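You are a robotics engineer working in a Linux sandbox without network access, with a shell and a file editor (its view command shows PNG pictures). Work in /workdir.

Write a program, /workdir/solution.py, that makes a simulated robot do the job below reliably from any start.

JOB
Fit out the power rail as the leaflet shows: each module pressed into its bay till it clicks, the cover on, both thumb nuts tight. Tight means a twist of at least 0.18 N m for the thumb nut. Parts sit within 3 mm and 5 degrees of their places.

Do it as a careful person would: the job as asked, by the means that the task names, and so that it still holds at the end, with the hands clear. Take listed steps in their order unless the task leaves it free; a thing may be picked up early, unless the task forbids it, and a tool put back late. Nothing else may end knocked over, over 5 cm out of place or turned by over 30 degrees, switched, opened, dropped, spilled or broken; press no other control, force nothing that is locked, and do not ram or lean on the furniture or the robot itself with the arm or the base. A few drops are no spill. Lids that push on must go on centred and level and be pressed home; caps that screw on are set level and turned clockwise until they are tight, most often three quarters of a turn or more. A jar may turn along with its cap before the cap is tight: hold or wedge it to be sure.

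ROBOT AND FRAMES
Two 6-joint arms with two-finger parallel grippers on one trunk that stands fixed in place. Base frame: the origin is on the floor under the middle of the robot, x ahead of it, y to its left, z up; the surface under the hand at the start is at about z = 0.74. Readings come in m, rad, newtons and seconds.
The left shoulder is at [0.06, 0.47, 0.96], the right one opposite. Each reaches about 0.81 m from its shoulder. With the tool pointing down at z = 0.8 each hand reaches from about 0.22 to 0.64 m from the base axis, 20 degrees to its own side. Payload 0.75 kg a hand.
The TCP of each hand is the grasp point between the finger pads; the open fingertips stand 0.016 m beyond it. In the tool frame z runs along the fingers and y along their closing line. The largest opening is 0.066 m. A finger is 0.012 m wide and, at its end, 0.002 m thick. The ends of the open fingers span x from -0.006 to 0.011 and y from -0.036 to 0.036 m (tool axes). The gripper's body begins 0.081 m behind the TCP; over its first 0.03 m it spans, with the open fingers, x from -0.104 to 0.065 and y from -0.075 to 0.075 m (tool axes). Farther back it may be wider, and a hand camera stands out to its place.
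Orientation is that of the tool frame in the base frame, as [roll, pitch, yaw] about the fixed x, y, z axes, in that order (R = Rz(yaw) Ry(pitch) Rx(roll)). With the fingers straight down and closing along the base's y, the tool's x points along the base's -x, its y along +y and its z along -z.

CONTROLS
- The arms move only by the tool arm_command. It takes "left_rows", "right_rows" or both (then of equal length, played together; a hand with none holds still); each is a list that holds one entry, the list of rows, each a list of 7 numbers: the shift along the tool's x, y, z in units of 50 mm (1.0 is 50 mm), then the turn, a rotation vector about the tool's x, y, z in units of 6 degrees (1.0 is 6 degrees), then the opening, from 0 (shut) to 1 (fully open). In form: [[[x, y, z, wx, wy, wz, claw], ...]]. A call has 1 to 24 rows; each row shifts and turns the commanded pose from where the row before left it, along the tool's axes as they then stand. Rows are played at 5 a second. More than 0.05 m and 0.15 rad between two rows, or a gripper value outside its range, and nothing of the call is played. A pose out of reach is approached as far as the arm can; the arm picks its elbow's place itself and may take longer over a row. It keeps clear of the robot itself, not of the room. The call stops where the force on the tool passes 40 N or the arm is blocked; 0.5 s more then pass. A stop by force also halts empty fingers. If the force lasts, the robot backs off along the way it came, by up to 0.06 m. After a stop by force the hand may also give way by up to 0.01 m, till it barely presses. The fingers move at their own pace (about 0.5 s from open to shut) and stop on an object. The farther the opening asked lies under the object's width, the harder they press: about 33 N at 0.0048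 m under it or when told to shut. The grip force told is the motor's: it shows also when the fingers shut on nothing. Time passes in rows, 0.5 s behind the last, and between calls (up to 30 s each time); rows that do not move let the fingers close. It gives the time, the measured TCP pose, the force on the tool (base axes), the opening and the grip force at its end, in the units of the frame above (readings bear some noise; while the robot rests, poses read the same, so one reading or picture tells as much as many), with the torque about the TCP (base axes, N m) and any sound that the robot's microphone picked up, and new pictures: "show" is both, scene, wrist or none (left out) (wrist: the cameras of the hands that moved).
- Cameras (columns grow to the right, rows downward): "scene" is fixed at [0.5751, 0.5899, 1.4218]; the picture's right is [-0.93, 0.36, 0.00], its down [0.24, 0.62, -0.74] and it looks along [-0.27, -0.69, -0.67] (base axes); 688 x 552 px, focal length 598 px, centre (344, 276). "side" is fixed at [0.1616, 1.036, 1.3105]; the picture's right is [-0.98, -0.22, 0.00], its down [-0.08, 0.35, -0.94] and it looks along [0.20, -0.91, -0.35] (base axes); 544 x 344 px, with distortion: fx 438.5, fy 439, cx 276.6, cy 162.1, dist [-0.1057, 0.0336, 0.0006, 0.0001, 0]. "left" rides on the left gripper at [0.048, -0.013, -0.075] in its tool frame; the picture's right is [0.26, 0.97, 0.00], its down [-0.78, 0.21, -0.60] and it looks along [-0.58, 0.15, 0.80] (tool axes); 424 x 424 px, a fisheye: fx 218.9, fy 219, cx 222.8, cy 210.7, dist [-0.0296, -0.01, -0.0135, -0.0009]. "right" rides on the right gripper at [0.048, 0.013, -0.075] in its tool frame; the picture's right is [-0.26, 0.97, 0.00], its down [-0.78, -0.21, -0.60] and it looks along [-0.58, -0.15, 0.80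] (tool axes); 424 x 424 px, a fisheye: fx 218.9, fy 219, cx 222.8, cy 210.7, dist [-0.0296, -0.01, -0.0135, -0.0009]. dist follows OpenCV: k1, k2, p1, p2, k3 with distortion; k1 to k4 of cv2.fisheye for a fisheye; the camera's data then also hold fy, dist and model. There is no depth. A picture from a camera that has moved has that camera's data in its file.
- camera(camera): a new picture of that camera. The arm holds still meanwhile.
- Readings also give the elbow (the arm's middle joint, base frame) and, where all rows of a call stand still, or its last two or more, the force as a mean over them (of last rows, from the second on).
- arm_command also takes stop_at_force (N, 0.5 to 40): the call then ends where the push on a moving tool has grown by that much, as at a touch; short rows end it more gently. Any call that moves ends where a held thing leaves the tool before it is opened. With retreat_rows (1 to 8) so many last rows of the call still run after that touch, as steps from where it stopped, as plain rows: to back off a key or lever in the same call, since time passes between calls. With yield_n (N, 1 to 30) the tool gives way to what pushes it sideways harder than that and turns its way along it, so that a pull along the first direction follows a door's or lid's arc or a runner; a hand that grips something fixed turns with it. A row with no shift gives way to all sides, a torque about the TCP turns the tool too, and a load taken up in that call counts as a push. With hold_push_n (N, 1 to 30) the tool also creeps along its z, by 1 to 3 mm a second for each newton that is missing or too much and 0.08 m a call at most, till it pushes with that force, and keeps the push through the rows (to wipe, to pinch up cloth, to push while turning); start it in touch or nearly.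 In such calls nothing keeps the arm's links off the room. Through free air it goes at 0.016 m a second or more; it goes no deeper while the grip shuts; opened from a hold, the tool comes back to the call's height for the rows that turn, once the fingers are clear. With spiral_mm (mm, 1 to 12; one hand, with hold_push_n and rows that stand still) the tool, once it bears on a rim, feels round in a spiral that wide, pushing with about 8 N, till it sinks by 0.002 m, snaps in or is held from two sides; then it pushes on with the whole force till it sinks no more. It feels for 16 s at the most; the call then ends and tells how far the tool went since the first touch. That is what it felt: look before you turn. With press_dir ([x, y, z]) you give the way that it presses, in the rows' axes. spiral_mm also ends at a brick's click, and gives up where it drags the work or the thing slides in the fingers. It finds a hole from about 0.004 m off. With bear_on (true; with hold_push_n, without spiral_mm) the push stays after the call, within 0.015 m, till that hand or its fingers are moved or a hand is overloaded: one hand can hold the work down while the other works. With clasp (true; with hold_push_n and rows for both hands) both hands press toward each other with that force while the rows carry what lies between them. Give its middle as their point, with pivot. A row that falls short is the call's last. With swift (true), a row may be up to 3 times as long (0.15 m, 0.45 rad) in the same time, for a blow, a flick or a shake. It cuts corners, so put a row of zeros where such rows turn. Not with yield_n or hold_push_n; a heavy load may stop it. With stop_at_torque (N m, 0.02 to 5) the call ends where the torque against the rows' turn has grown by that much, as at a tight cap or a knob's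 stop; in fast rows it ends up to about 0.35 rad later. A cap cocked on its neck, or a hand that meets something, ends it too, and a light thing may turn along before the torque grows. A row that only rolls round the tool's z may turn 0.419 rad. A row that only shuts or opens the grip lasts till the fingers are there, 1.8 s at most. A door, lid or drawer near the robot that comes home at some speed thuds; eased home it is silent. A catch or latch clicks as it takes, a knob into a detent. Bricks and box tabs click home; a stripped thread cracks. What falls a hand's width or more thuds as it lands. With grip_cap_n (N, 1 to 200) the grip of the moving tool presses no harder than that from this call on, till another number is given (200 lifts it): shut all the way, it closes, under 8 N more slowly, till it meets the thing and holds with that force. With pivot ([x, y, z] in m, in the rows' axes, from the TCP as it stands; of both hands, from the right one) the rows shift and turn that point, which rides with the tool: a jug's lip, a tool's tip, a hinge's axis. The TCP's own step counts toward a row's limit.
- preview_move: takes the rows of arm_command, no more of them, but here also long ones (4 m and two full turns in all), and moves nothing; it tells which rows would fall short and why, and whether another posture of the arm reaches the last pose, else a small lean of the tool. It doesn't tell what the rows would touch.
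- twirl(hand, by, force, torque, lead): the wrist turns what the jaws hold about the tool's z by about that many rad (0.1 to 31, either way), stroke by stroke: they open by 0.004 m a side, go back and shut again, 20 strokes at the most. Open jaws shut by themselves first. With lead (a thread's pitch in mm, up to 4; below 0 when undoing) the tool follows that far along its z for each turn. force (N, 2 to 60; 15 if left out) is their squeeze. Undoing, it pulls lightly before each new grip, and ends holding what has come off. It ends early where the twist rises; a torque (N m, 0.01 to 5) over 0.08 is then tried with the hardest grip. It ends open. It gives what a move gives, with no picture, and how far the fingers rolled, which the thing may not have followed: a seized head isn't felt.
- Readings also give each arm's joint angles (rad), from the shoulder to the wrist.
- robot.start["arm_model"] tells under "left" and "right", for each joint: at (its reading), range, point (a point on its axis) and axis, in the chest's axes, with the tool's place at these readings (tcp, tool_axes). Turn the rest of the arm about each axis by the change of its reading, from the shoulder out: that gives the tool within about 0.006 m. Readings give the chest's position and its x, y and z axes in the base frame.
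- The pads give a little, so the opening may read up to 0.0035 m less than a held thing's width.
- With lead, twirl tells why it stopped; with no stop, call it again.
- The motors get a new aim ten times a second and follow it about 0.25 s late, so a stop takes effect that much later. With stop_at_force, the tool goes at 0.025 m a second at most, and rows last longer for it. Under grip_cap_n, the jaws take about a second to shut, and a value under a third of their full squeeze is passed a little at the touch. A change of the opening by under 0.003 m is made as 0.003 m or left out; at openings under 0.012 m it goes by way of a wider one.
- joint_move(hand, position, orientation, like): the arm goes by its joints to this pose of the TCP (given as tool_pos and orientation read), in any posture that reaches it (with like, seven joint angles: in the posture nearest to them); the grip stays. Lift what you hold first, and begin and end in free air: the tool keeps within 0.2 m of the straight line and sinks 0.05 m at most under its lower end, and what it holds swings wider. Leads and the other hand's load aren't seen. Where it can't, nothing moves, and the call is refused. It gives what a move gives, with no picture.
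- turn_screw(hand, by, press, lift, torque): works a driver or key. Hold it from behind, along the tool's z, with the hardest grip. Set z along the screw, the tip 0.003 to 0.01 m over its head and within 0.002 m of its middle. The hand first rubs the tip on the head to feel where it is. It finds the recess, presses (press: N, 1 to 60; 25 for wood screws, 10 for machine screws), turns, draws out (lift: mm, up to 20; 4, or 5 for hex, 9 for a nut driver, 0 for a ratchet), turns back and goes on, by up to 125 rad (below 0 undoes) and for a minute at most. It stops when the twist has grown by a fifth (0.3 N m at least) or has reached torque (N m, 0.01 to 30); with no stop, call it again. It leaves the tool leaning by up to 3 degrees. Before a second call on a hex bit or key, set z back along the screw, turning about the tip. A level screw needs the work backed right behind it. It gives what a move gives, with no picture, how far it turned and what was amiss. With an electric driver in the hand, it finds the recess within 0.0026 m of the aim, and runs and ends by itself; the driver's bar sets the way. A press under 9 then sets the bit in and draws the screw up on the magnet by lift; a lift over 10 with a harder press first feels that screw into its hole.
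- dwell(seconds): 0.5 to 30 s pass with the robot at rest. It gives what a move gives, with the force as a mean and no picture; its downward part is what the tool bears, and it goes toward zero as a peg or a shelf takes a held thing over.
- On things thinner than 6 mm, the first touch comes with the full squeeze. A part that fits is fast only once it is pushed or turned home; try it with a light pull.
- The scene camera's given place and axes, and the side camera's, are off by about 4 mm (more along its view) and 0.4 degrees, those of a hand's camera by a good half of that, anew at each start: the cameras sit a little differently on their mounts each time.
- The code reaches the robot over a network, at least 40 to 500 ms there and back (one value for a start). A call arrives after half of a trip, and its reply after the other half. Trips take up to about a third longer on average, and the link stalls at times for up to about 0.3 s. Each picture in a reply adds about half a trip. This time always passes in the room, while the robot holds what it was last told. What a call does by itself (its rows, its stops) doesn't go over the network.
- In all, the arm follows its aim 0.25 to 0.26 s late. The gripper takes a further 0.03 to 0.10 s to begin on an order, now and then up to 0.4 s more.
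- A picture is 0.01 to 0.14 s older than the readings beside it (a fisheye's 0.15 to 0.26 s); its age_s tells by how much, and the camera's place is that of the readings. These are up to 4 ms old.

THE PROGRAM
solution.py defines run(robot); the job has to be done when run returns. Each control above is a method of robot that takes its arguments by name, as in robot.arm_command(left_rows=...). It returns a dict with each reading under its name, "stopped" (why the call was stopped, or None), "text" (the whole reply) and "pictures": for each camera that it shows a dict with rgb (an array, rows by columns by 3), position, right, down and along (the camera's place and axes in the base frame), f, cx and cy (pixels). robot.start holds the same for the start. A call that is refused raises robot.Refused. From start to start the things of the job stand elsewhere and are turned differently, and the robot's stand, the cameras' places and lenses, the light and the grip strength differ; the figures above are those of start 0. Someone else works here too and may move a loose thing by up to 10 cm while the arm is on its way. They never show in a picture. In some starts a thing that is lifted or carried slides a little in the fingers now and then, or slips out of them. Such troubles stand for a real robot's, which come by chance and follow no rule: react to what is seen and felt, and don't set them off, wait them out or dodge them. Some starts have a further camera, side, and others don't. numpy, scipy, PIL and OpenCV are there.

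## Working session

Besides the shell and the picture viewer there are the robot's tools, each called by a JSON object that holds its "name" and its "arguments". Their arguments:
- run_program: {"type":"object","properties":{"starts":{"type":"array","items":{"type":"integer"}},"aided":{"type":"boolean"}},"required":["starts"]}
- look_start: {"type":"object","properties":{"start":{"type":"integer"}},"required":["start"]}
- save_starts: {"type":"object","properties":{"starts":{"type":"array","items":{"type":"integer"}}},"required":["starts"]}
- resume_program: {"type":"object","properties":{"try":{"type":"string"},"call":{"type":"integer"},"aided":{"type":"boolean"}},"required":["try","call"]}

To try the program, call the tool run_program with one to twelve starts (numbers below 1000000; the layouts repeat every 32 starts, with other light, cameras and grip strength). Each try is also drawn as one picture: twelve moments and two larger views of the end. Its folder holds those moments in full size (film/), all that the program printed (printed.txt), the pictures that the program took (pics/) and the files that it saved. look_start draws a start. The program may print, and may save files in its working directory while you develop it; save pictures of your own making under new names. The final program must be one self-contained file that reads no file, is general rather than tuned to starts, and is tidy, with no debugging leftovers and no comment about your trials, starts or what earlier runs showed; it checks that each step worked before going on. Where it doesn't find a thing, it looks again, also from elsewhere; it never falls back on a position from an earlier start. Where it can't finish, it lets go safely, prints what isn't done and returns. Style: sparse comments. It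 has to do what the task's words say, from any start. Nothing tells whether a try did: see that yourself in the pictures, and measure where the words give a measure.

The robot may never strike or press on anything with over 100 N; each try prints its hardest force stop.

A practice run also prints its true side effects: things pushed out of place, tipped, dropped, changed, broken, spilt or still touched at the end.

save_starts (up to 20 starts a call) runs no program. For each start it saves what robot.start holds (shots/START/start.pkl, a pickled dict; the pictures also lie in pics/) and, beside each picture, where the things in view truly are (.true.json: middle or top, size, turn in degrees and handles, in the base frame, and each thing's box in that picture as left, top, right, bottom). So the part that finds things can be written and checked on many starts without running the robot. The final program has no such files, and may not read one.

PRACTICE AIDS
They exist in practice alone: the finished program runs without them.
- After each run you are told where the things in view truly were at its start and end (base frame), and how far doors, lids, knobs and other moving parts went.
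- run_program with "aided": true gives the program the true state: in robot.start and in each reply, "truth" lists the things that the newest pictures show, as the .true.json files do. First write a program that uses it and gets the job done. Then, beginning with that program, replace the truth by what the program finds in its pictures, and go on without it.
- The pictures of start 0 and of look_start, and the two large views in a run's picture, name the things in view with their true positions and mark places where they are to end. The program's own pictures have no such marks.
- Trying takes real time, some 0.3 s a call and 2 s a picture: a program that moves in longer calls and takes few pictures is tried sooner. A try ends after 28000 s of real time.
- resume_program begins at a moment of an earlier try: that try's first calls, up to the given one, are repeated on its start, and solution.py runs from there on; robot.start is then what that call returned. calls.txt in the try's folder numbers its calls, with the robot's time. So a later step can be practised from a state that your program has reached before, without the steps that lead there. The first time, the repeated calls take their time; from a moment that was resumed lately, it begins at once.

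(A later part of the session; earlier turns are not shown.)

```bash
cd /workdir; cat src/65_sight* src/70_bench*
```

```text
# ---------------------------------------------------------------- the loose parts

FACES = rot(np.array([0 * X, X, -X, Y, -Y, 2 * X]) * math.pi / 2)
QUARTERS = spin(Z, np.arange(4) * math.pi / 2)
HALF_TURN = pose(axes=QUARTERS[2])


class Part(Thing):
    """Width is what the jaws span, middle the point between them. Turns are those that leave its looks the same."""

    turns = np.array([0, 180]) * DEG
    doubt = leeway(3, 3)
    play = leeway((1.5, 0.5, 1.5), (0.4, 0.8, 0.4))
    slide = leeway((4, 0.5, 4), (0.4, 7, 0.4))

    def __init__(self, name, shape, width, middle):
        super().__init__(name, shape, None)
        self.width, self.middle, self.opening = width * MM, np.array(middle) * MM, (width + 11) * MM

    @property
    def centre(self):
        return apply(self.T, self.middle)

    def poses(self, centres, axes):
        return pose(centres - axes @ self.middle, axes)

    def update(self, T):
        """Takes a new pose; of those that look alike, the one nearest to the old."""
        turns = T @ pose(axes=spin(Z, self.turns))
        self.T = turns[apart(turns, self.T)[1].argmin()]

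    def weigh_rib(self, picture, others):
        pass

    def at_rest(self, T):
        """A part that lies nearly flat on a face lies quite flat."""
        up = T[2, :3]
        return turned(T, T[:3, :3] @ np.cross(self.flat(up), up), apply(T, self.middle))

    def flat(self, up):
        return np.round(up) * (np.abs(up).max() > math.cos(5 * DEG))

    def squared(self, grip):
        """The jaws centre a part and set it square to themselves."""
        closing = grip[1, :3]
        grip = turned(grip, grip[:3, :3] @ np.cross(self.across(closing), closing), apply(grip, self.middle))
        return shifted(grip, -Y * apply(grip, self.middle)[1])

    def across(self, closing):
        return np.round(closing)


class SmallPart(Part):
    """Found by its tint, and may lie on any face."""

    def tinted(self, picture):
        return np.log(picture.rgb + 10) @ np.float32(self.tint)

    def peaks(self, pictures, board, height, terrain, others):
        """Free places at this height whose colour stands out like the part's, the clearest first."""
        cell = 4 * MM
        grid = np.stack(np.meshgrid(np.arange(-0.46, 0.46, cell), np.arange(-0.2, 0.24, cell), [0.0]), -1)[:, :, 0]
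        points = apply(board, grid) * [1, 1, 0] + Z * height
        free = terrain.top(points, 0.25 * self.width) < height + 15 * MM
        size = self.width / cell
        layers = [np.full(free.shape, np.nan)]
        for picture in pictures:
            tint = sample(self.tinted(picture), picture.project(points))
            shown = picture.shows(points) & (norm(points - place(picture.T)) < 0.42)
            for other in others:
                shown &= ~other.shape.hides(apply(inv(other.T), points), apply(inv(other.T), place(picture.T)), MM)
            if shown.any():
                tint = np.uint8(np.clip((tint - np.median(tint[shown])) * 60 + 128, 0, 255))
                around = cv2.medianBlur(np.where(shown, tint, np.uint8(128)), 2 * int(1.1 * size) + 1)
                layers.append(np.where(shown, (tint.astype(np.float32) - around) / 60, np.nan))
        response = np.nansum(np.clip(layers, -0.2, 0.7), 0) / (np.isfinite(layers).sum(0) + 0.5)
        response = cv2.GaussianBlur(np.float32(response), (0, 0), 0.25 * size)
        crest = (response >= cv2.dilate(response, np.ones((2 * int(0.5 * size) + 1,) * 2))) & (response > 0.04) & free
        return points[crest][np.argsort(-response[crest])]

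    def contrast(self, pictures, T):
        """How much the part's colour stands out where it is thought to be."""
        ring = spin(Z, np.arange(16) * math.pi / 8)[..., 0] * self.width
        centre, contrasts = apply(T, self.middle), []
        for picture in pictures:
            across = np.cross(ring, unit(centre - place(picture.T)))
            inner, outer = centre + 0.35 * across, centre + 1.3 * self.width * unit(across)
            tint = self.tinted(picture)
            inner, outer = (sample(tint, picture.project(p))[picture.shows(p)] for p in (inner, outer))
            if len(inner) > 5 and len(outer) > 3:
                contrasts.append(np.percentile(inner, 70) - np.median(outer))
        return np.median(contrasts) if contrasts else 0.0

    def locate(self, pictures, centre, others):
        """The part's pose, if its middle is within about a centimetre of the given place."""
        count = 5000
        faces = FACES[np.maximum(random.integers(-6, 6, count), 0)]
        axes = rot(random.normal(size=(count, 3)) * [0.17, 0.17, 0]) @ spin(Z, random.uniform(0, 2 * math.pi, count)) @ faces
        guesses = self.poses(centre + random.normal(size=(count, 3)) * 0.13 * self.width, axes)
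        fit = search(pictures, self.shape, guesses, leeway(1.5, 0.2 / self.width), others)
        rivals = self.poses(apply(fit.T, self.middle), fit.T[:3, :3] @ self.lookalikes)
        fits = [refine(pictures, self.shape, T, leeway(4, 8), others, (4, 3, 2, 1.5)) for T in rivals]
        return max(fits, key=lambda fit: fit.score + 0.03 * fit.T[2, 2])

    def alike(self, T):
        """All poses in which it would do as well as in the given one."""
        return T[..., None, :, :] @ pose(axes=spin(Z, self.free_turns))


class Module(SmallPart):
    """Carries a tally of the evidence that its rib is on the side it is thought to be on."""

    TINTS = {"red": (1, -1, 0), "blue": (-1, 0, 1), "white": (0, 0, 1)}
    lookalikes = (QUARTERS[:2, None] @ FACES).reshape(-1, 3, 3).swapaxes(1, 2)
    free_turns = np.zeros(1)
    rest_turns = np.arange(0, 360, 15) * DEG
    sides = FACES[[1, 3, 4]]

    def __init__(self, colour):
        super().__init__(colour + " module", MODULES[colour], 45, (0, 0, 23))
        self.colour, self.tint, self.rib = colour, self.TINTS[colour], 0.0

    def update(self, T):
        old = self.T
        super().update(T)
        self.rib *= apart(self.T, old)[1] < 25 * DEG

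    def weigh_rib(self, picture, others):
        """Adds what a picture tells of the rib's side, and turns the part's frame round if that is the other one."""
        self.rib += self.rib_sign(picture, self.T, others) - self.rib_sign(picture, self.T @ HALF_TURN, others)
        if self.rib < 0:
            self.T, self.rib = self.T @ HALF_TURN, -self.rib

    @staticmethod
    def rib_sign(picture, T, others):
        """Above zero where the back face shows a rib, below zero where it is plain."""
        eye = apply(inv(T), place(picture.T)) - np.array([0, 22.5, 11]) * MM
        marks = []
        for x in (0, -11 * MM, 11 * MM):
            at = T @ pose(X * x)
            edges = picture.visible(RIB, at, others)
            if len(edges) < 20 or eye[1] < 0.3 * norm(eye):
                return 0.0
            marks.append(picture.steps(*picture.trace(edges, at), edges[:, 3], 1.0)[1].mean())
        note("   rib", np.array(marks), norm(eye) * 1e3, unit(eye))  # DEV
        return np.clip((marks[0] - min(marks[1:]) - 0.08) / 0.06, -1, 2) * eye[1] / norm(eye) * (0.15 / norm(eye)) ** 2

    def grasps(self):
        """Poses of the tool in the part's frame, and what each costs. Fingers on the back face stay above the rib."""
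        quarters, leans = (v.ravel() for v in np.meshgrid(range(4), np.arange(-170, 181, 10) * DEG))
        across = quarters % 2 == 0
        quarters, leans, across = (v[~across | (np.abs(leans) < 71 * DEG)] for v in (quarters, leans, across))
        axes = tool_axes(quarters * math.pi / 2, leans)
        return pose(np.outer(31.5 + 3.5 * across, Z * MM) - axes @ PAD, axes), 0.3 * np.sin(leans) ** 2


class Nut(SmallPart):
    tint = (0, 1, -1)
    lookalikes = FACES[[0, 5]]
    turns = np.arange(0, 360, 2) * DEG
    free_turns = np.arange(0, 360, 10) * DEG
    rest_turns = np.zeros(1)
    sides = FACES[1:2]

    def __init__(self):
        super().__init__("thumb nut", NUT, 26, (0, 0, 10))

    def flat(self, up):
        return unit(up * [1, 1, 0]) if abs(up[2]) < 0.15 else np.round(up) * (abs(up[2]) > math.cos(9 * DEG))

    def across(self, closing):
        return unit(closing * [1, 1, 0])

    def grasps(self):
        leans = np.arange(-172.5, 181, 7.5) * DEG
        axes = tool_axes(0 * leans, leans)
        return pose(np.outer(9 + 1.5 * np.cos(leans), Z * MM) - axes @ NIP, axes), 0.3 * np.sin(leans) ** 2


class Cover(Part):
    """It is held by an end piece, with one finger in the outer window."""

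    doubt = leeway((3, 3, 2), (0.6, 0.6, 1.2))
    play = leeway((1.5, 0.8, 1.5), (0.8, 1.5, 0.6))
    slide = leeway((4, 1, 4), (2, 7, 2))

    def __init__(self):
        super().__init__("cover", COVER, 45.35, (-119.3, 0, 4))

    def flat(self, up):
        return Z * (up[2] > math.cos(1.2 * DEG))

    def contrast(self, pictures, T):
        return 1.0

    def locate(self, pictures, centre, others):
        """The cover's pose, if it is within about a decimetre of the given place."""
        count = 20000
        guesses = nudged(shifted(level(self.T), centre - self.centre), random.normal(size=(count, 6)) * leeway((50, 50, 6), (2, 2, 10)))
        return search(pictures, self.shape, guesses, leeway(3, 1.2), others, (6, 4, 3, 2))

    def grasps(self):
        leans = np.tile(np.arange(0, 51, 5), 2) * DEG
        headings = np.repeat([90, -90], len(leans) // 2) * DEG
        axes = tool_axes(headings, leans)
        across = np.sin(headings) * (4.5 * np.tan(leans) - 5.25 * np.cos(leans))
        return pose(self.middle * X + (np.outer(across, Y) + 1.5 * Z) * MM - axes @ HEEL, axes), leans ** 2


# ---------------------------------------------------------------- the bench

class Bench:
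    """The two arms and what they know of the table."""

    def __init__(self, robot):
        self.arms = [Arm(robot, side) for side in ("left", "right")]
        self.rail = self.leaflet = self.board = None
        self.cover, self.parts = Cover(), []

    def things(self, *without):
        held = [arm.load for arm in self.arms]
        return [thing for thing in (self.rail, self.cover, self.leaflet, *self.parts)
                if thing.T is not None and thing not in without and thing not in held]

    def terrain(self, *without):
        return Terrain(self.board, self.leaflet.T, self.things(*without))

    def move_rail(self, T):
        self.rail.T = level(T)
        for thing in (self.cover, *self.parts):
            if thing.seat is not None:
                thing.T = self.rail.T @ thing.seat

    def travel(self, arm, goal):
        """Goes to a pose over everything, as low as is safe."""
        terrain, here, goal = self.terrain(), arm.T, arm.within_reach(goal)
        gap = max(arm.gap, arm.claw * WIDEST)
        for lift in np.arange(0, 0.3, 0.012):
            height = min(here[2, 3], goal[2, 3]) + lift
            up, over = (arm.within_reach(shifted(T, Z * max(height - T[2, 3], 0))) for T in (here, goal))
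            path = arm.sweep(up, over)
            check = np.concatenate([[up], path, nudged(path[:-1], offset(path[1:], path[:-1]) / 2)])
            clear = terrain.clears(check, gap, 12 * MM, 12 * MM).all()
            if clear and arm.load:
                corners = apply(check @ arm.grip, np.vstack(arm.load.shape.solids()))
                clear = terrain.headroom(corners, 20 * MM).min() > 14 * MM
            if clear:
                break
        else:
            raise Trouble(f"the {arm.side} hand has no clear way")
        rise = [*arm.line(here, up, 25 * MM), up] if apart(here, up)[0] > MM else []
        sink = [over, *arm.line(over, goal, 18 * MM)] if apart(over, goal)[0] > MM else []
        if not arm.follow([*rise, *path, *sink]):
            raise Trouble(f"the {arm.side} hand was stopped on its way")

    def park(self, arm):
        rest = pose([0.30, 0.40 * arm.outward, 0.97], tool_axes(0, 0))
        if apart(arm.T, rest)[0] > 0.03:
            self.travel(arm, rest)

    def take_turn(self, arm):
        """Gets the other arm out of the way."""
        self.park(self.other(arm))

    def other(self, arm):
        return self.arms[arm is self.arms[0]]

    def vantage(self, arm, target, distance, heading, lean, without=()):
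        """A pose that shows the target from about this distance and way, or None."""
        headings, leans, distances = np.meshgrid(np.arange(-180, 180, 10) * DEG, np.arange(-20, 66, 7.5) * DEG,
                                                 distance * np.array([1, 1.25, 1.6]))
        headings, leans, distances = headings.ravel(), leans.ravel(), distances.ravel()
        axes = tool_axes(headings, leans)
        eyes = target - axes @ unit(Z - 0.12 * X) * distances[:, None]
        tools = pose(eyes - axes @ place(arm.mount), axes)
        terrain = self.terrain()
        cost = (0.3 * arm.strain(tools) + 1 - np.cos(headings - heading) + 2 * (leans - lean) ** 2
                + 0.5 * (distances / distance - 1))
        cost[~terrain.clears(tools, WIDEST, 12 * MM, 15 * MM)] = np.inf
        cost[~self.terrain(*without).open_between(eyes, target, 15 * MM)] = np.inf
        return tools[cost.argmin()] if np.isfinite(cost.min()) else None

    # ------------------------------------------------------------ the first look round

    def first_sight(self, arm):
        """Finds the kit in a picture, with the arm's errors still unknown."""
        for y, lean in ((0.17, 30), (0.2, 42), (0.14, 18)):
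            arm.follow(arm.sweep(arm.T, pose([0.36, y * arm.outward, 0.99], tool_axes(0, lean * DEG))))
            picture = arm.shoot()
            count = 30000
            kits = pose(random.normal(size=(count, 3)) * [0.06, 0.075, 0.003] + [0.56, -0.03, BOARD_TOP],
                        spin(Z, random.normal(size=count) * 0.06 - math.pi / 2))
            if self.rail:
                kits = nudged(self.rail.T, random.normal(size=(count, 6)) * [0.02, 0.02, 0.003, 0, 0, 0.03])
            tools = arm.chain.forward(picture.angles + random.normal(size=(count, 6)) * [0.6, 0.6, 1, 2.5, 2, 2.5] * DEG)
            fit = search([picture], KIT, picture.tool @ inv(tools) @ kits, leeway(3, 1), spreads=(6, 4, 3, 2), finalists=10)
            if fit.score > 0.45 and fit.count > 200:
                return picture, fit
        raise Trouble("the rail is not in sight")

    def calibrate(self, sights):
        """Finds the joints' errors and the kit's place that explain all sights of the kit."""
        arm, picture, fit = sights[0]
        kit = shifted(level(fit.T), Z * (BOARD_TOP - fit.T[2, 3]))
        slack = np.concatenate([[0.1, 0.1, 2 * MM, 0.002, 0.002, 0.3]] + [leeway(1e3 * 2.5 * DEG, 2.5)] * 2)
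        weights = []
        for _, picture, fit in sights:
            spread = np.linalg.inv(fit.info + 1e-3 * np.eye(6)) + np.diag(leeway(0.7, 0.2) ** 2)
            weights.append(np.linalg.cholesky(np.linalg.inv(spread)).T)

        def misfit(x):
            errors = dict(zip(self.arms, x[6:].reshape(2, 6)))
            rows = [x / slack]
            for (arm, picture, fit), weight in zip(sights, weights):
                camera = arm.chain.forward(picture.angles + errors[arm]) @ arm.mount
                rows.append(weight @ offset(picture.T @ inv(camera) @ nudged(kit, x[:6]), fit.T))
            return np.concatenate(rows)

        x = least_squares(misfit, np.zeros(18), x_scale=slack, loss="soft_l1", f_scale=2).x
        for arm, errors in zip(self.arms, x[6:].reshape(2, 6)):
            arm.errors = errors
        kit = nudged(kit, x[:6])
        self.rail, self.board = Thing("rail", RAIL, kit), kit @ pose(BOARD_AT)
        self.cover.T = kit @ pose(COVER_AT)

    def find_leaflet(self, sights):
        """Where it is not seen, it is taken to stand right behind the board."""
        for _, picture, fit in sights:
            picture.T, fit.T = self.rail.T @ inv(fit.T) @ picture.T, self.rail.T
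        count = 4000
        guesses = self.board @ pose(random.uniform(-1, 1, (count, 3)) * [0.13, 0.06, 0] + [0, 0.17, -0.002],
                                    spin(Z, random.uniform(-0.25, 0.25, count)))
        fit = search([sight[1] for sight in sights[:2]], LEAFLET, guesses, leeway((5, 5, 1), (0.5, 0.2, 1)))
        self.leaflet = Thing("leaflet", LEAFLET, fit.T if fit.score > 0.3 else self.board @ pose(0.115 * Y))

    def survey(self):
        sights = []
        for arm in self.arms:
            arm.open(WIDEST)
            arm.find_mount()
        for arm in self.arms:
            sights.append((arm, *self.first_sight(arm)))
            self.calibrate(sights)
        self.find_leaflet(sights)
        for arm in self.arms[::-1]:
            self.take_turn(arm)
            for along, back, distance, heading, lean in ((0.08, 0.03, 0.2, 0, 35), (0.22, 0.03, 0.25, -70, 20),
                                                         (0.25, -0.05, 0.25, -20, 0), (0.25, 0.06, 0.25, 35, 25)):
                target = apply(self.board, [-arm.outward * along, back, 0.05])
                view = self.vantage(arm, target, distance, arm.outward * heading * DEG, lean * DEG, [self.rail])
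                if view is None:
                    continue
                self.travel(arm, view)
                picture = arm.shoot()
                fit = self.find_kit(picture, KIT, 2.0 / sum(sight[0] is arm for sight in sights))
                if fit.score > 0.5:
                    sights.append((arm, picture, fit))
                    self.calibrate(sights)
        self.find_leaflet(sights)
        pictures = [picture for _, picture, _ in sights]
        self.parts = [*(Module(colour) for colour in sorted(ORDER)), Nut(), Nut()]
        for part in self.parts:
            self.discover(part, pictures)

    def find_kit(self, picture, shape, doubt):
        """Fits the rail, or more of the kit, to a picture from a camera that may be so many degrees off."""
        errors = nudged(picture.tool, random.normal(size=(3000, 6)) * leeway(1.5 * doubt, doubt))
        return search([picture], shape, errors @ inv(picture.tool) @ self.rail.T, leeway(1.5, 0.6), finalists=4)

    def discover(self, part, pictures, heights=(0.0,)):
        """Looks for a part anywhere in the pictures. Tells whether it was found."""
        others, terrain, found = self.things(part), self.terrain(part), []
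        for height in heights:
            for centre in part.peaks(pictures, self.board, BOARD_TOP + part.middle[2] + height, terrain, others)[:4]:
                near = sorted((p for p in pictures if p.shows(centre)), key=lambda p: norm(place(p.T) - centre))[:3]
                fit = part.locate(near, centre, others)
                contrast = part.contrast(near, fit.T)
                note(part.name, "candidate", centre * 1e3, len(near), fit.score, fit.count, contrast, show(fit.T, part))  # DEV
                if fit.score > 0.33 and contrast > 0.08 and terrain.headroom(apply(fit.T, [part.middle]), 0) > -12 * MM:
                    found.append((fit.score + 0.4 * min(contrast, 0.9), fit.T))
                    if found[-1][0] > 0.75:
                        break
            if found:
                part.T, part.rib = max(found, key=lambda pair: pair[0])[1], 0.0
                for picture in pictures:
                    part.weigh_rib(picture, others)
                return True
        return False
```

```bash
cd /workdir; cat src/75_plan* src/80_handle* src/85_job*
```

```text
# ---------------------------------------------------------------- choosing grasps

def bother(arm, terrain, tools, gap):
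    """What it costs to have the hand at each pose; infinite where it cannot be there."""
    cost = np.full(tools.shape[:-2], np.inf)
    fine = (tools[..., 2, 2] < -0.25) & (np.abs(tools[..., 2, 1]) < 0.45) & (norm(arm.chain.wrist(tools)) < arm.STRETCH)
    cost[fine] = arm.strain(tools[fine]) + 3 * tools[fine][:, 2, 1] ** 2
    for aside, above, penalty in ((0, 0, np.inf), (4 * MM, MM, 0.8), (10 * MM, MM, 0.2)):
        fine = np.isfinite(cost)
        cost[fine] += np.where(terrain.clears(tools[fine], gap, aside, above), 0, penalty)
    return cost


class Plan:
    """The cheapest way for a part to its goal. It may be put down and taken anew, also by the other hand."""

    REGRASP = 3.0

    def __init__(self, bench, part, goal):
        self.bench, self.part, self.goals = bench, part, part.alike(goal)
        self.terrain = bench.terrain(part)
        self.grasps, self.price = part.grasps()
        self.rests, self.groups, self.risk = self.resting_poses()
        arrive = np.array([self.arrival(arm, self.grasps).min(0) for arm in bench.arms])
        self.holding, self.lying = arrive, np.full(len(self.risk), np.inf)
        if len(self.rests):
            costs = np.array([self.access(arm, self.rests, self.grasps) for arm in bench.arms])
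            costs = np.minimum.reduceat(costs, np.unique(self.groups, return_index=True)[1], 1)
            for _ in range(4):
                self.lying = (costs + (self.holding + self.price)[:, None]).min((0, 2)) + self.risk + self.REGRASP
                self.holding = np.minimum(arrive, (costs + self.lying[:, None]).min(1))

    def resting_poses(self):
        """Poses on free, flat spots, in groups that look alike, and how risky each group is."""
        part, board, terrain = self.part, self.bench.board, self.terrain
        spots = apply(board, [[x * MM, y * MM, 0] for x in range(-260, 261, 40) for y in (-141, -65, -35, 1, 35, 65)])
        spots[:, 2] = terrain.top(spots, -0.55 * part.width)
        ways = [(axes, 0.0) for axes in board[:3, :3] @ spin(Z, part.rest_turns)]
        if part.T[2, 2] < -0.5:
            ways += [(yaw @ face, 1.0) for yaw in board[:3, :3] @ spin(Z, np.arange(0, 360, 30) * DEG) for face in part.sides]
        rests, groups, risks = [], [], []
        for axes, way_risk in ways:
            outline = part.shape.edges[:, 0] @ axes.T
            poses = part.poses(spots * [1, 1, 0], axes)
            poses[:, 2, 3] = spots[:, 2] - outline[:, 2].min()
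            tight, near = (terrain.top(place(poses)[:, None] + outline, margin).max(1) > spots[:, 2] + MM
                           for margin in (4 * MM, 14 * MM))
            risk = way_risk + 0.5 * near + 0.3 * (spots[:, 2] < BOARD_TOP - 5 * MM)
            for k in np.flatnonzero(~tight & (spots[:, 2] > BOARD_TOP - 20 * MM)):
                variants = part.alike(poses[k])[::18 if way_risk else 1]
                rests += list(variants)
                groups += [len(risks)] * len(variants)
                risks.append(risk[k])
        return np.array(rests), np.array(groups), np.array(risks)

    def access(self, arm, poses, tools):
        return bother(arm, self.terrain, poses[:, None] @ tools, self.part.opening)

    def arrival(self, arm, tools):
        return bother(arm, self.terrain, self.goals[:, None] @ tools, self.part.width + 2 * MM)

    def first_grasp(self):
        """The arm that is to take the part where it lies, and its tool's pose."""
        poses = self.part.alike(self.part.T)
        costs = np.array([self.access(arm, poses, self.grasps) for arm in self.bench.arms]) + (self.holding + self.price)[:, None]
        if not np.isfinite(costs.min()):
            raise Trouble(f"no hand can take the {self.part.name}")
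        hand, variant, grasp = np.unravel_index(costs.argmin(), costs.shape)
        note("plan", self.part.name, self.bench.arms[hand].side, costs.min(), "lean", 180 - tilt(self.grasps[grasp]) / DEG, "closing", self.grasps[grasp][:3, 1], "rests", len(self.rests))  # DEV
        return self.bench.arms[hand], poses[variant] @ self.grasps[grasp]

    def next_pose(self, arm):
        """Where the held part goes next, and whether that is its goal."""
        tool = inv(arm.grip)[None]
        arrive = self.arrival(arm, tool)[:, 0]
        detour = self.access(arm, self.rests, tool)[:, 0] + self.lying[self.groups]
        note("next", arrive.min(), detour.min())  # DEV
        if np.isfinite(arrive.min()) and arrive.min() <= detour.min():
            return self.goals[arrive.argmin()], True
        if not np.isfinite(detour.min()):
            detour = self.access(arm, self.rests, tool)[:, 0] + self.risk[self.groups]
        return self.rests[detour.argmin()], False


# ---------------------------------------------------------------- handling parts

class Handler(Bench):
    """Takes parts, carries them and puts them down."""

    def look_closely(self, part):
        """Finds the part's pose, and the side of its rib, from near by."""
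        if part.T is None:
            return self.seek(part)
        arm = min(self.arms, key=lambda arm: norm(part.centre - arm.chain.shoulder))
        self.take_turn(arm)
        toward = part.centre - arm.chain.shoulder
        heading = math.atan2(toward[1], toward[0])
        if isinstance(part, Module):
            normal = part.T[:3, 1] * np.sign(part.T[:3, 1] @ toward)
            heading = math.atan2(normal[1], normal[0])
        view = self.vantage(arm, part.centre, 0.135 + 0.4 * part.width, heading, 30 * DEG, [part])
        if view is None:
            return
        self.travel(arm, view)
        if not self.sight(arm, part, arm.shoot(), True):
            self.seek(part)

    def sight(self, arm, part, picture, afresh=False):
        """Takes the part's pose from a picture. Tells whether it is there, about where it was."""
        others = self.things(part)
        fit = refit(picture, part.shape, part.T, part.doubt, others)
        if afresh or fit.score < 0.55:
            fit = max(fit, part.locate([picture], part.centre, others), key=lambda fit: fit.score + 0.02 * fit.T[2, 2])
        contrast = part.contrast([picture], fit.T)
        note("sight", part.name, fit.score, fit.count, "contrast", contrast, show(fit.T, part), "moved", (apply(fit.T, part.middle) - part.centre) * 1e3)  # DEV
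        keep(picture, part, fit, others, "sight")  # DEV
        if fit.score < 0.42 or contrast < 0.03:
            return False
        part.update(part.at_rest(fit.T))
        part.weigh_rib(picture, others)
        note("   rib now", getattr(part, "rib", 0), show(part.T, part))  # DEV
        return True

    def seek(self, part):
        raise Trouble(f"the {part.name} is not in sight")

    def pick(self, arm, part, tool):
        """Tells whether the part was taken; if not, it lies otherwise than was thought."""
        self.take_turn(arm)
        arm.open(part.opening)
        planned = part.T
        closing = tool[:3, 1]
        back = unit(Z - closing * closing[2])
        self.travel(arm, shifted(tool, back * (0.45 * part.width + 22 * MM)))
        if not self.sight(arm, part, arm.shoot()):
            self.seek(part)
            return False
        distance, angle = apart(part.T, planned)
        tool = part.T @ inv(planned) @ tool
        if distance > 8 * MM or angle > 10 * DEG or norm(arm.chain.wrist(tool)) > arm.STRETCH:
            return False
        arm.go(shifted(tool, back * (0.45 * part.width + 10 * MM)))
        if not arm.go(tool, 8 * MM):
            raise Trouble(f"the {arm.side} hand met something at the {part.name}")
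        arm.settle(tool, MM, 2)
        note("at grasp", offset(arm.T, tool) * U, arm.force)  # DEV
        arm.open(0)
        note("gap", arm.gap * 1e3, offset(arm.T, tool) * U, arm.force)  # DEV
        if abs(arm.gap - part.width + 1.5 * MM) > 2 * MM:
            arm.open(part.opening)
            arm.go(shifted(tool, back * 40 * MM))
            return False
        arm.load, arm.grip = part, part.squared(inv(arm.T) @ part.T)
        arm.go(shifted(arm.T, Z * 30 * MM))
        self.check_grip(arm, arm.shoot())
        return True

    def check_grip(self, arm, picture):
        """Finds how the part sits in the fingers."""
        part, view, grip = arm.load, picture.taken_from(arm.mount), arm.load.squared(arm.grip)
        others = [Thing("", thing.shape, inv(picture.tool) @ thing.T) for thing in self.things()]
        fit = refit(view, part.shape, grip, part.play, others)
        slid = refit(view, part.shape, grip, part.slide, others)
        note("grip", fit.score, slid.score, fit.count, offset(fit.T, arm.grip) * U, offset(slid.T, fit.T) * U, "gap", arm.gap * 1e3)  # DEV
        fit = slid if slid.score > fit.score + 0.06 else fit
        keep(picture, part, Fit(picture.tool @ fit.T, fit.score), self.things(), "grip")  # DEV
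        if fit.score < 0.4:
            raise Trouble(f"the {part.name} is not in the hand")
        part.T = picture.tool @ fit.T
        part.weigh_rib(picture, ())
        arm.grip = inv(picture.tool) @ part.T

    def let_go(self, arm, gap):
        part = arm.load
        part.T, arm.load = arm.T @ arm.grip, None
        arm.follow(arm.T, free=False, rest=0)
        arm.open(gap)
        arm.go(shifted(arm.T, Z * 35 * MM))

    def put_down(self, arm, T):
        part, tool = arm.load, T @ inv(arm.grip)
        self.travel(arm, shifted(tool, Z * 10 * MM))
        arm.go(shifted(tool, -Z * 1.5 * MM), 4 * MM, free=False)
        note("put down", show(T, part), offset(arm.T, tool) * U, arm.force)  # DEV
        self.let_go(arm, part.opening)
        part.T = T

    def fetch(self, part, goal):
        """Takes the part in a way that suits its goal. Returns the arm and the goal's pose for that grip."""
        self.look_closely(part)
        for _ in range(10):
            plan = Plan(self, part, goal)
            arm, tool = plan.first_grasp()
            if self.pick(arm, part, tool):
                T, arrives = plan.next_pose(arm)
                if arrives:
                    return arm, T
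                self.put_down(arm, T)
        raise Trouble(f"the {part.name} cannot be taken in the right way")


# ---------------------------------------------------------------- the job

class Fitter(Handler):
    def find_rail(self, picture, arm=None):
        """The rail's pose as this picture shows it."""
        others, shape = self.things(self.rail), RAIL
        if self.cover.seat is not None:
            others, shape = [other for other in others if other.seat is None or isinstance(other, Nut)], CLOSED
        if arm and arm.load:
            others.append(Thing("", arm.load.shape, picture.tool @ arm.grip))
        fit = refit(picture, shape, self.rail.T, leeway(2.5, (0.3, 0.3, 0.8)), others)
        note("rail", fit.score, fit.count, offset(fit.T, self.rail.T) * U)  # DEV
        keep(picture, self.rail if shape is RAIL else Thing("closed", shape, None), fit, others, "rail")  # DEV
        if fit.score < 0.45:
            raise Trouble("the rail is not where it was")
        self.move_rail(fit.T)
        return fit.T

    def measure(self, arm):
        """The rail's pose and the held part's place in the hand, from one picture."""
        picture = arm.shoot()
        self.check_grip(arm, picture)
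        return self.find_rail(picture, arm)

    def slot_in(self, arm, mouth):
        """Dips the module's near front corner into the bay and slides it into the bay's corner, where the rest follows."""
        lead, centre = np.array([-arm.outward, -1.0, 0.0]), place(arm.grip)
        # About the closing line the module gives way in the fingers, which adds to the slant.
        axis = np.cross(Z, lead) * (4.0 - np.abs(arm.grip[1, :3]))

        def tool(forward, height, slant, twist=0.0):
            slanted = turned(np.eye(4), (axis * slant + Z * twist) * DEG, lead * 22.5 * MM)
            return mouth @ shifted(slanted, (lead * forward + Z * height) * MM) @ inv(arm.grip)

        def depth():
            return -(inv(mouth) @ arm.T @ arm.grip)[2, 3]

        arm.go(tool(-2.2, 3, 1), 5 * MM)
        arm.settle(tool(-2.2, 3, 1), MM, 2)
        note("   start", offset(arm.T, tool(-2.2, 3, 1)) * U)  # DEV
        for marks in ([(-2.2, -3, 1), (1.6, -4.5, 1), (1.0, -7, 0.8)], [(1.5, -7, 0.8, 1.5), (1.5, -7, 0.8, -1.5), (1.0, -7, 0.8)]):
            marks = [arm.T] + [tool(*mark) for mark in marks]
            path = np.concatenate([arm.line(a, b, 1.5 * MM) for a, b in zip(marks, marks[1:])])
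            arm.bear(path, np.outer(np.minimum(np.arange(len(path)) / 3, 2.5), -Z), centre)
            note("   step", offset(inv(mouth) @ arm.T @ arm.grip, np.eye(4)) * U, arm.force)  # DEV
            if depth() > 2.5 * MM:
                break
        arm.bear(arm.line(arm.T, tool(0, -min(9, depth() / MM + 5), 0), 1.5 * MM), -3 * Z, centre)
        note("   level", offset(inv(mouth) @ arm.T @ arm.grip, np.eye(4)) * U, arm.force)  # DEV
        if 2.5 * MM < depth() < 7 * MM:
            arm.bear(arm.line(arm.T, tool(0, -9, 0), 1.5 * MM), -6 * Z, centre)
        note("   end", offset(inv(mouth) @ arm.T @ arm.grip, np.eye(4)) * U, arm.force)  # DEV
        if depth() < 4 * MM:
            return False
        self.check_grip(arm, arm.shoot())
        corners = apply(inv(mouth) @ arm.T @ arm.grip, arm.load.shape.solids()[0][::2])
        note("   corners", corners[:, 2] * 1e3)  # DEV
        return corners[:, 2].max() < -3 * MM

    def insert(self, part, bay):
        """Leaves the module standing in its bay."""
        mouth = pose(np.array([bay, 0, RIM]) * MM)
        arm, _ = self.fetch(part, self.rail.T @ mouth)
        self.travel(arm, self.rail.T @ shifted(mouth, Z * 10 * MM) @ inv(arm.grip))
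        for _ in range(5):
            rail = self.measure(arm)
            distance, angle = apart(rail @ mouth, arm.T @ arm.grip)
            if distance > 25 * MM or angle > 20 * DEG:
                raise Trouble(f"the {part.name} is not held as it was")
            if self.slot_in(arm, rail @ mouth):
                self.let_go(arm, part.width + 4 * MM)
                part.seat = shifted(mouth, -Z * 10 * MM)
                part.T = self.rail.T @ part.seat
                return
            arm.go(shifted(arm.T, Z * (rail[2, 3] + (RIM + 8) * MM - (arm.T @ arm.grip)[2, 3])), 3 * MM, free=False)
            arm.go(rail @ shifted(mouth, Z * 8 * MM) @ inv(arm.grip), 3 * MM)
        raise Trouble(f"the {part.name} does not go into its bay")

    def fingertips_on(self, point, gap, headings, without=()):
        """The arm and its pose that put the fingertips on a point best."""
        headings, leans = (v.ravel() for v in np.meshgrid(headings, np.arange(-45, 70, 5) * DEG))
        axes = self.rail.T[:3, :3] @ tool_axes(headings, leans)
        corners = TIP + np.outer(np.sign(leans), X * 5.25 * MM)
        tools = pose(point - (axes @ corners[..., None])[..., 0], axes)
        terrain = self.terrain(*without)
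        costs = np.array([bother(arm, terrain, shifted(tools, Z * 4 * MM), gap) + leans ** 2 + 0.2 * (leans < 0)
                          + 10 * np.maximum(arm.angles(tools)[:, 1] - 1.0, 0) + 0.3 * (norm(place(arm.T) - point) > 0.15)
                          for arm in self.arms])
        if not np.isfinite(costs.min()):
            raise Trouble("no hand can press there")
        hand, best = np.unravel_index(costs.argmin(), costs.shape)
        note("fingertips", self.arms[hand].side, costs.min(), headings[best] / DEG, leans[best] / DEG)  # DEV
        return self.arms[hand], tools[best], corners[best]

    def height_in_bay(self, arm, part):
        """How far the module stands above its bay's floor."""
        picture = arm.shoot()
        rail = self.find_rail(picture)
        home = pose(place(part.seat) * [1, 0, 0] + Z * FLOOR * MM)
        fit = refit(picture, part.shape, rail @ shifted(home, Z * 6 * MM), leeway((0.8, 0.8, 8), (1.2, 1.2, 0.6)), self.things(part))
        miss = offset(inv(rail) @ fit.T, home)
        note("in bay", fit.score, fit.count, miss * U)  # DEV
        keep(picture, part, fit, self.things(part), "bay")  # DEV
        if fit.score < 0.4:
            raise Trouble(f"the {part.name} is not in its bay")
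        part.seat = shifted(home, Z * max(miss[2], 0))
        part.T = self.rail.T @ part.seat
        return miss[2]

    def press_home(self, part):
        gap = 28 * MM if part.colour == "red" else 0.0
        headings = np.arange(70, 111, 10) if part.colour == "red" else np.arange(0, 180, 10)
        top = Z * MODULE_TOP * MM
        arm, tool, corner = self.fingertips_on(apply(part.T, top), gap, headings * DEG)
        on_top = inv(part.T) @ tool
        self.take_turn(arm)
        self.travel(arm, shifted(tool, Z * 12 * MM))
        height = self.height_in_bay(arm, part)
        arm.open(gap)
        above, latch = (shifted(part.T @ on_top, Z * z) for z in (4 * MM, min(LATCH * MM - height, 0)))
        arm.go(above, 5 * MM)
        arm.settle(above, MM, 2)
        arm.bear(arm.line(above, latch, 2 * MM), -3 * Z, corner)
        outward = unit((place(latch) - arm.chain.shoulder) * [1, 1, 0])
        force = 8.0
        for sway in (0, 0, 0, 0, 0, 0, 5, -5, 0):
            force += min(7, 34 - arm.force[2])
            finished = arm.bear(shifted(latch, Z * (arm.T[2, 3] - latch[2, 3])), sway * outward - force * Z, corner, rest=2)
            note("push", force, sway, offset(arm.T, latch) * U, arm.force, arm.force @ outward)  # DEV
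            if "snap" in arm.heard or not finished or arm.T[2, 3] < latch[2, 3] - 7.5 * MM:
                break
        arm.go(shifted(arm.T, Z * 18 * MM), 6 * MM, free=False)
        arm.open(28 * MM)
        return self.height_in_bay(arm, part) < 3 * MM
```

```bash
cd /workdir; cat src/87_cover* src/88_nuts*; cat exp/n1.py exp/m3.py; cat dev.py devnote.py; cat runs/016_start4/trace.txt | tail -30
```

```text
    # ------------------------------------------------------------ the cover

    def take_cover(self):
        cover = self.cover
        tools, price = cover.grasps()
        for _ in range(4):
            terrain, choices = self.terrain(), []
            for arm, end, turn in itertools.product(self.arms, (np.eye(4), HALF_TURN), (np.eye(4), HALF_TURN)):
                goal = self.rail.T @ shifted(turn, Z * STUD_TOP * MM)
                cost = (bother(arm, terrain, shifted(cover.T @ end @ tools, Z * 3 * MM), cover.opening) + price
                        + bother(arm, terrain, goal @ tools, cover.width + 4 * MM) + 3 * apart(cover.T @ end, goal)[1])
                choices.append((cost.min(), arm, cover.T @ end, tools[cost.argmin()], turn))
            cost, arm, cover.T, tool, turn = min(choices, key=lambda choice: choice[0])
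            note("cover plan", arm.side, cost, 180 - tilt(tool) / DEG)  # DEV
            if not np.isfinite(cost):
                raise Trouble("no hand can take the cover")
            if self.pick(arm, cover, cover.T @ tool):
                return arm, turn
        raise Trouble("the cover cannot be taken")

    def thread_cover(self, arm, turn):
        """Lowers the held end over its stud, then swings the far end to and fro till it sinks over the other."""
        holes = np.outer(STUDS, X * MM)
        rail, near = self.measure(arm) @ turn, apply(arm.grip, holes[0])

        def tool(height, far, yaw=0.0, aside=0.0):
            slope = (height - far) / (STUDS[1] - STUDS[0])
            cover = shifted(turned(np.eye(4), Y * slope + Z * yaw * DEG, holes[0]), (Z * height + aside) * MM)
            return rail @ cover @ inv(arm.grip)

        def heights():
            return apply(inv(rail) @ arm.T @ arm.grip, holes)[:, 2] / MM

        def bear(marks, force):
            marks = [arm.T] + marks
            arm.bear(np.concatenate([arm.line(a, b, 1.5 * MM) for a, b in zip(marks, marks[1:])]), -force * Z, near)
            note("   cover", (apply(inv(rail) @ arm.T @ arm.grip, holes) - holes) * 1e3, arm.force)  # DEV

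        arm.go(tool(STUD_TOP + 3, STUD_TOP + 10), 6 * MM)
        arm.settle(tool(STUD_TOP + 3, STUD_TOP + 10), 0.6 * MM, 2)
        note("   start", (apply(inv(rail) @ arm.T @ arm.grip, holes) - holes) * 1e3, arm.force)  # DEV
        bear([tool(STUD_TOP - 4, STUD_TOP + 5)], 0.5)
        for radius in (1.2, 2.2):
            if heights()[0] > STUD_TOP - 2.5:
                bear([tool(STUD_TOP - 3, STUD_TOP + 6, 0, radius * way) for way in spin(Z, np.arange(9) * math.pi / 4)[..., 0]], 1.5)
        if heights()[0] > STUD_TOP - 2.5:
            return False
        low = STUD_TOP - 6
        for sweep in (0.8, 1.6):
            bear([tool(low, STUD_TOP + 2 - k, sweep * math.sin(k * math.pi / 4) * min(1, 2.5 - k / 4)) for k in range(9)], 1.0)
            self.check_grip(arm, arm.shoot())
            note("   heights", heights())  # DEV
            if heights()[1] < STUD_TOP - 3:
                return True
        return False

    def cover_heights(self, arm):
        """How far the cover's ends stand above their seats."""
        picture, cover = arm.shoot(), self.cover
        home = self.rail.T @ cover.seat
        fit = refit(picture, COVER, shifted(home, Z * 3 * MM), leeway((2, 2, 5), (2, 0.7, 0.6)), self.things(cover))
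        keep(picture, cover, fit, self.things(cover), "seat")  # DEV
        ends = apply(inv(home) @ fit.T, np.outer(STUDS, X * MM))
        note("cover seat", fit.score, fit.count, ends * 1e3)  # DEV
        if fit.score < 0.4:
            raise Trouble("the cover is not on the rail")
        return ends[:, 2]

    def fit_cover(self):
        arm, turn = self.take_cover()
        for _ in range(4):
            self.travel(arm, self.rail.T @ shifted(turn, Z * (STUD_TOP + 35) * MM) @ inv(arm.grip))
            if self.thread_cover(arm, turn):
                break
            arm.go(shifted(arm.T, Z * 20 * MM), 4 * MM, free=False)
        else:
            raise Trouble("the cover does not go over the studs")
        self.let_go(arm, self.cover.width + 5 * MM)
        self.cover.seat = shifted(turn, Z * BLOCK * MM)
        self.move_rail(self.rail.T)
        return self.cover_heights(arm)

    # ------------------------------------------------------------ the nuts

    def arc(self, arm, axis, tool, gap, without):
        """The longest run of headings, clockwise, that a tool can go through on a nut, and its mean cost."""
        step = 5 * DEG
        angles = -step * np.arange(144)
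        tools = axis @ pose(axes=spin(Z, angles)) @ tool
        costs = bother(arm, self.terrain(*without), tools, gap)
        joins = np.abs(np.diff(arm.angles(tools), axis=0)).max(1) < 0.35
        best = -np.inf, angles[:0]
        for first in np.flatnonzero(np.isfinite(costs[:72])):
            last = first
            while last - first < 36 and joins[last] and np.isfinite(costs[last + 1]):
                last += 1
                worth = math.log(last - first) - 0.5 * costs[first:last + 1].mean() - 0.2 * costs[first:last + 1].max()
                if worth > best[0]:
                    best = worth, angles[first:last + 1]
        return best
def run(robot):
    b = restore(Fitter, robot, '015_start4/ck_cover.pkl')
    b.rail.T = shifted(b.rail.T, -Y * 3.9 * MM); b.move_rail(b.rail.T)
    nut = max(b.parts[4:], key=lambda p: p.centre[1])
    seat = pose(np.array([STUDS[0], 0, STUD_TOP]) * MM)
    arm, T = b.fetch(nut, b.rail.T @ seat)
    tool = inv(arm.grip)
    worth, angles = b.arc(arm, b.rail.T @ seat, tool, nut.opening, [])
    note('arc', worth, angles[[0, -1]] / DEG, 'lean', 180 - tilt(tool) / DEG)
    at = lambda angle, z: b.rail.T @ shifted(seat, Z * z * MM) @ pose(axes=spin(Z, angle)) @ inv(arm.grip)
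    b.travel(arm, at(angles[0], 12))
    b.measure(arm)
    arm.go(at(angles[0], 3), 4 * MM); arm.settle(at(angles[0], 3), .5 * MM)
    b.measure(arm)
    arm.settle(at(angles[0], 3), .5 * MM)
    state = lambda: offset(inv(b.rail.T @ seat) @ arm.T @ arm.grip, pose(axes=spin(Z, angles[0]))) * U
    note('over', state(), arm.force)
    checkpoint(b, 'over')
    for z in (0, -2, -4, -6, -8):
        arm.bear(at(angles[0], z), -0.5 * Z, place(arm.grip), rest=2)
        note('down', z, state(), arm.force)
    b.measure(arm)
    note('now', state())
    checkpoint(b, 'on')
def run(robot):
    b = Fitter(robot)
    b.survey()
    checkpoint(b, 'survey')
    for k, bay in enumerate(BAYS):
        part = min((p for p in b.parts if kind(p) == ORDER[k] and p.seat is None), key=lambda p: norm(p.centre - apply(b.rail.T, X * bay * MM)))
        b.insert(part, bay)
        checkpoint(b, f'in{k}')
        print(part.name, b.press_home(part))
    checkpoint(b, 'modules')


# ---- development harness
import pickle, time, traceback, os, sys
np.set_printoptions(precision=2, suppress=True, linewidth=200)
U = np.array([1e3] * 3 + [1 / DEG] * 3)
exec(open('/workdir/devnote.py').read())
class Recorder:
    def __init__(s, robot):
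        s.robot, s.start, s.Refused, s.log, s.t = robot, robot.start, robot.Refused, [], time.time()
        s.log.append(('start', {}, s.slim(robot.start))); s.inside = s.base = 0
    def slim(s, r):
        r = dict(r)
        r['pictures'] = {k: {**p, 'rgb': cv2.imencode('.png', np.asarray(p['rgb']))[1]} for k, p in r.get('pictures', {}).items() if k in ('left', 'right')}
        return r
    def __getattr__(s, name):
        if name.startswith('__'): raise AttributeError(name)
        def call(**kw):
            t = time.time(); r = getattr(s.robot, name)(**kw); s.inside += time.time() - t
            s.log.append((name, kw, s.slim(r)))
            if r.get('stopped'): note('  STOP', r['stopped'][:200])
            for l in r.get('text', '').split('\n'):
                if not l.startswith(('left', 'right', 'clock', 'chest')) and l.strip() and name != 'camera' and l not in str(r.get('stopped')): note('  TEXT', l[:200])
            return r
        return call
def checkpoint(b, label):
    d = dict(call=len(REC.log) - 1 + REC.base, start={k: v for k, v in REC.start.items() if k != 'pictures'}, pics=REC.log[0][2]['pictures'], board=b.board,
             things=[{k: v for k, v in vars(t).items() if k != 'shape'} for t in (b.rail, b.cover, b.leaflet, *b.parts)],
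             arms=[{**{k: v for k, v in vars(a).items() if k not in ('robot', 'chain', 'load', 'reply')}, 'reply': {k: v for k, v in a.reply.items() if k != 'pictures'},
                    'load': a.load and [b.cover, *b.parts].index(a.load) + 1} for a in b.arms])
    pickle.dump(d, open(f'ck_{label}.pkl', 'wb')); note('CHECKPOINT', label)
def restore(cls, robot, file):
    d = pickle.load(open('/workdir/runs/' + file, 'rb'))
    robot.start = {**d['start'], 'pictures': {k: {**p, 'rgb': cv2.imdecode(p['rgb'], 1)} for k, p in d['pics'].items()}}; robot.base = d['call']
    robot.log[0] = ('start', {}, robot.slim(robot.start))
    b = cls(robot); b.board = d['board']
    things = [Thing('', RAIL, None), Cover(), Thing('', LEAFLET, None)] + [Nut() if 'nut' in t['name'] else Module(t['name'].split()[0]) for t in d['things'][3:]]
    for t, v in zip(things, d['things']): vars(t).update(v)
    b.rail, b.cover, b.leaflet, *b.parts = things
    for a, v in zip(b.arms, d['arms']): vars(a).update(v); a.load = v['load'] and [b.cover, *b.parts][v['load'] - 1]
    return b
_run = run
def run(robot):
    global REC, TRACE
    REC = Recorder(robot); TRACE = open('trace.txt', 'w')
    try: _run(REC)
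    except Exception: print(traceback.format_exc()[-900:]); note(traceback.format_exc())
    print('calls', len(REC.log) - 1, 'pictures', sum(e[0] == 'camera' for e in REC.log), 'real', round(time.time() - REC.t), 'in calls', round(REC.inside), 'cpu', round(time.process_time()), 'clock', [e[2]['clock'] for e in REC.log if 'clock' in e[2]][-1])
    pickle.dump(REC.log, open('log.pkl', 'wb')); pickle.dump(KEPT, open('kept.pkl', 'wb'))
def fmt(a):
    if isinstance(a, (float, np.floating)): return f'{a:.2f}'
    if isinstance(a, np.ndarray): return '[' + ' '.join(f'{v:.2f}' if abs(v) < 10 else f'{v:.1f}' for v in a.ravel()) + ']'
    return str(a)
TRACE = None
def note(*a):
    line = ' '.join(map(fmt, a))
    if TRACE: TRACE.write(f'{len(REC.log) - 1 + REC.base:4d} {line}\n'); TRACE.flush()
    else: print(line)
def show(T, part=None):
    c = apply(T, part.middle) if part else place(T)
    return f'({c[0]*1e3:.1f} {c[1]*1e3:.1f} {c[2]*1e3:.1f} tilt {tilt(T)/DEG:.1f} yaw {math.atan2(T[1,0],T[0,0])/DEG:.1f})'
KEPT = []
def kind(t): return 'nut' if 'nut' in t.name else (t.name.split() or [''])[0]
def keep(picture, part, fit, others, tag):
    if TRACE: KEPT.append(dict(call=len(REC.log) - 1, tag=tag, kind=kind(part), T=fit.T, score=fit.score, cam=picture.T, tool=picture.tool, mask=cv2.imencode('.png', picture.mask)[1],
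        others=[(kind(o), o.T) for o in others]))
 239 sight thumb nut 0.72 32 contrast 0.99 (588.0 337.4 746.2 tilt 14.6 yaw -97.6) moved [1.71 1.48 -1.07]
 239    rib now 0.00 (588.0 337.4 746.2 tilt 14.6 yaw -134.6)
 239 Traceback (most recent call last):
  File "solution.py", line 1734, in run
    try: _run(REC)
         ~~~~^^^^^
  File "solution.py", line 1670, in run
    arm, T = b.fetch(nut, b.rail.T @ seat)
             ~~~~~~~^^^^^^^^^^^^^^^^^^^^^^
  File "solution.py", line 1421, in fetch
    arm, tool = plan.first_grasp()
                ~~~~~~~~~~~~~~~~^^
  File "solution.py", line 1295, in first_grasp
    raise Trouble(f"no hand can take the {self.part.name}")
<run_path>.Trouble: no hand can take the thumb nut
```

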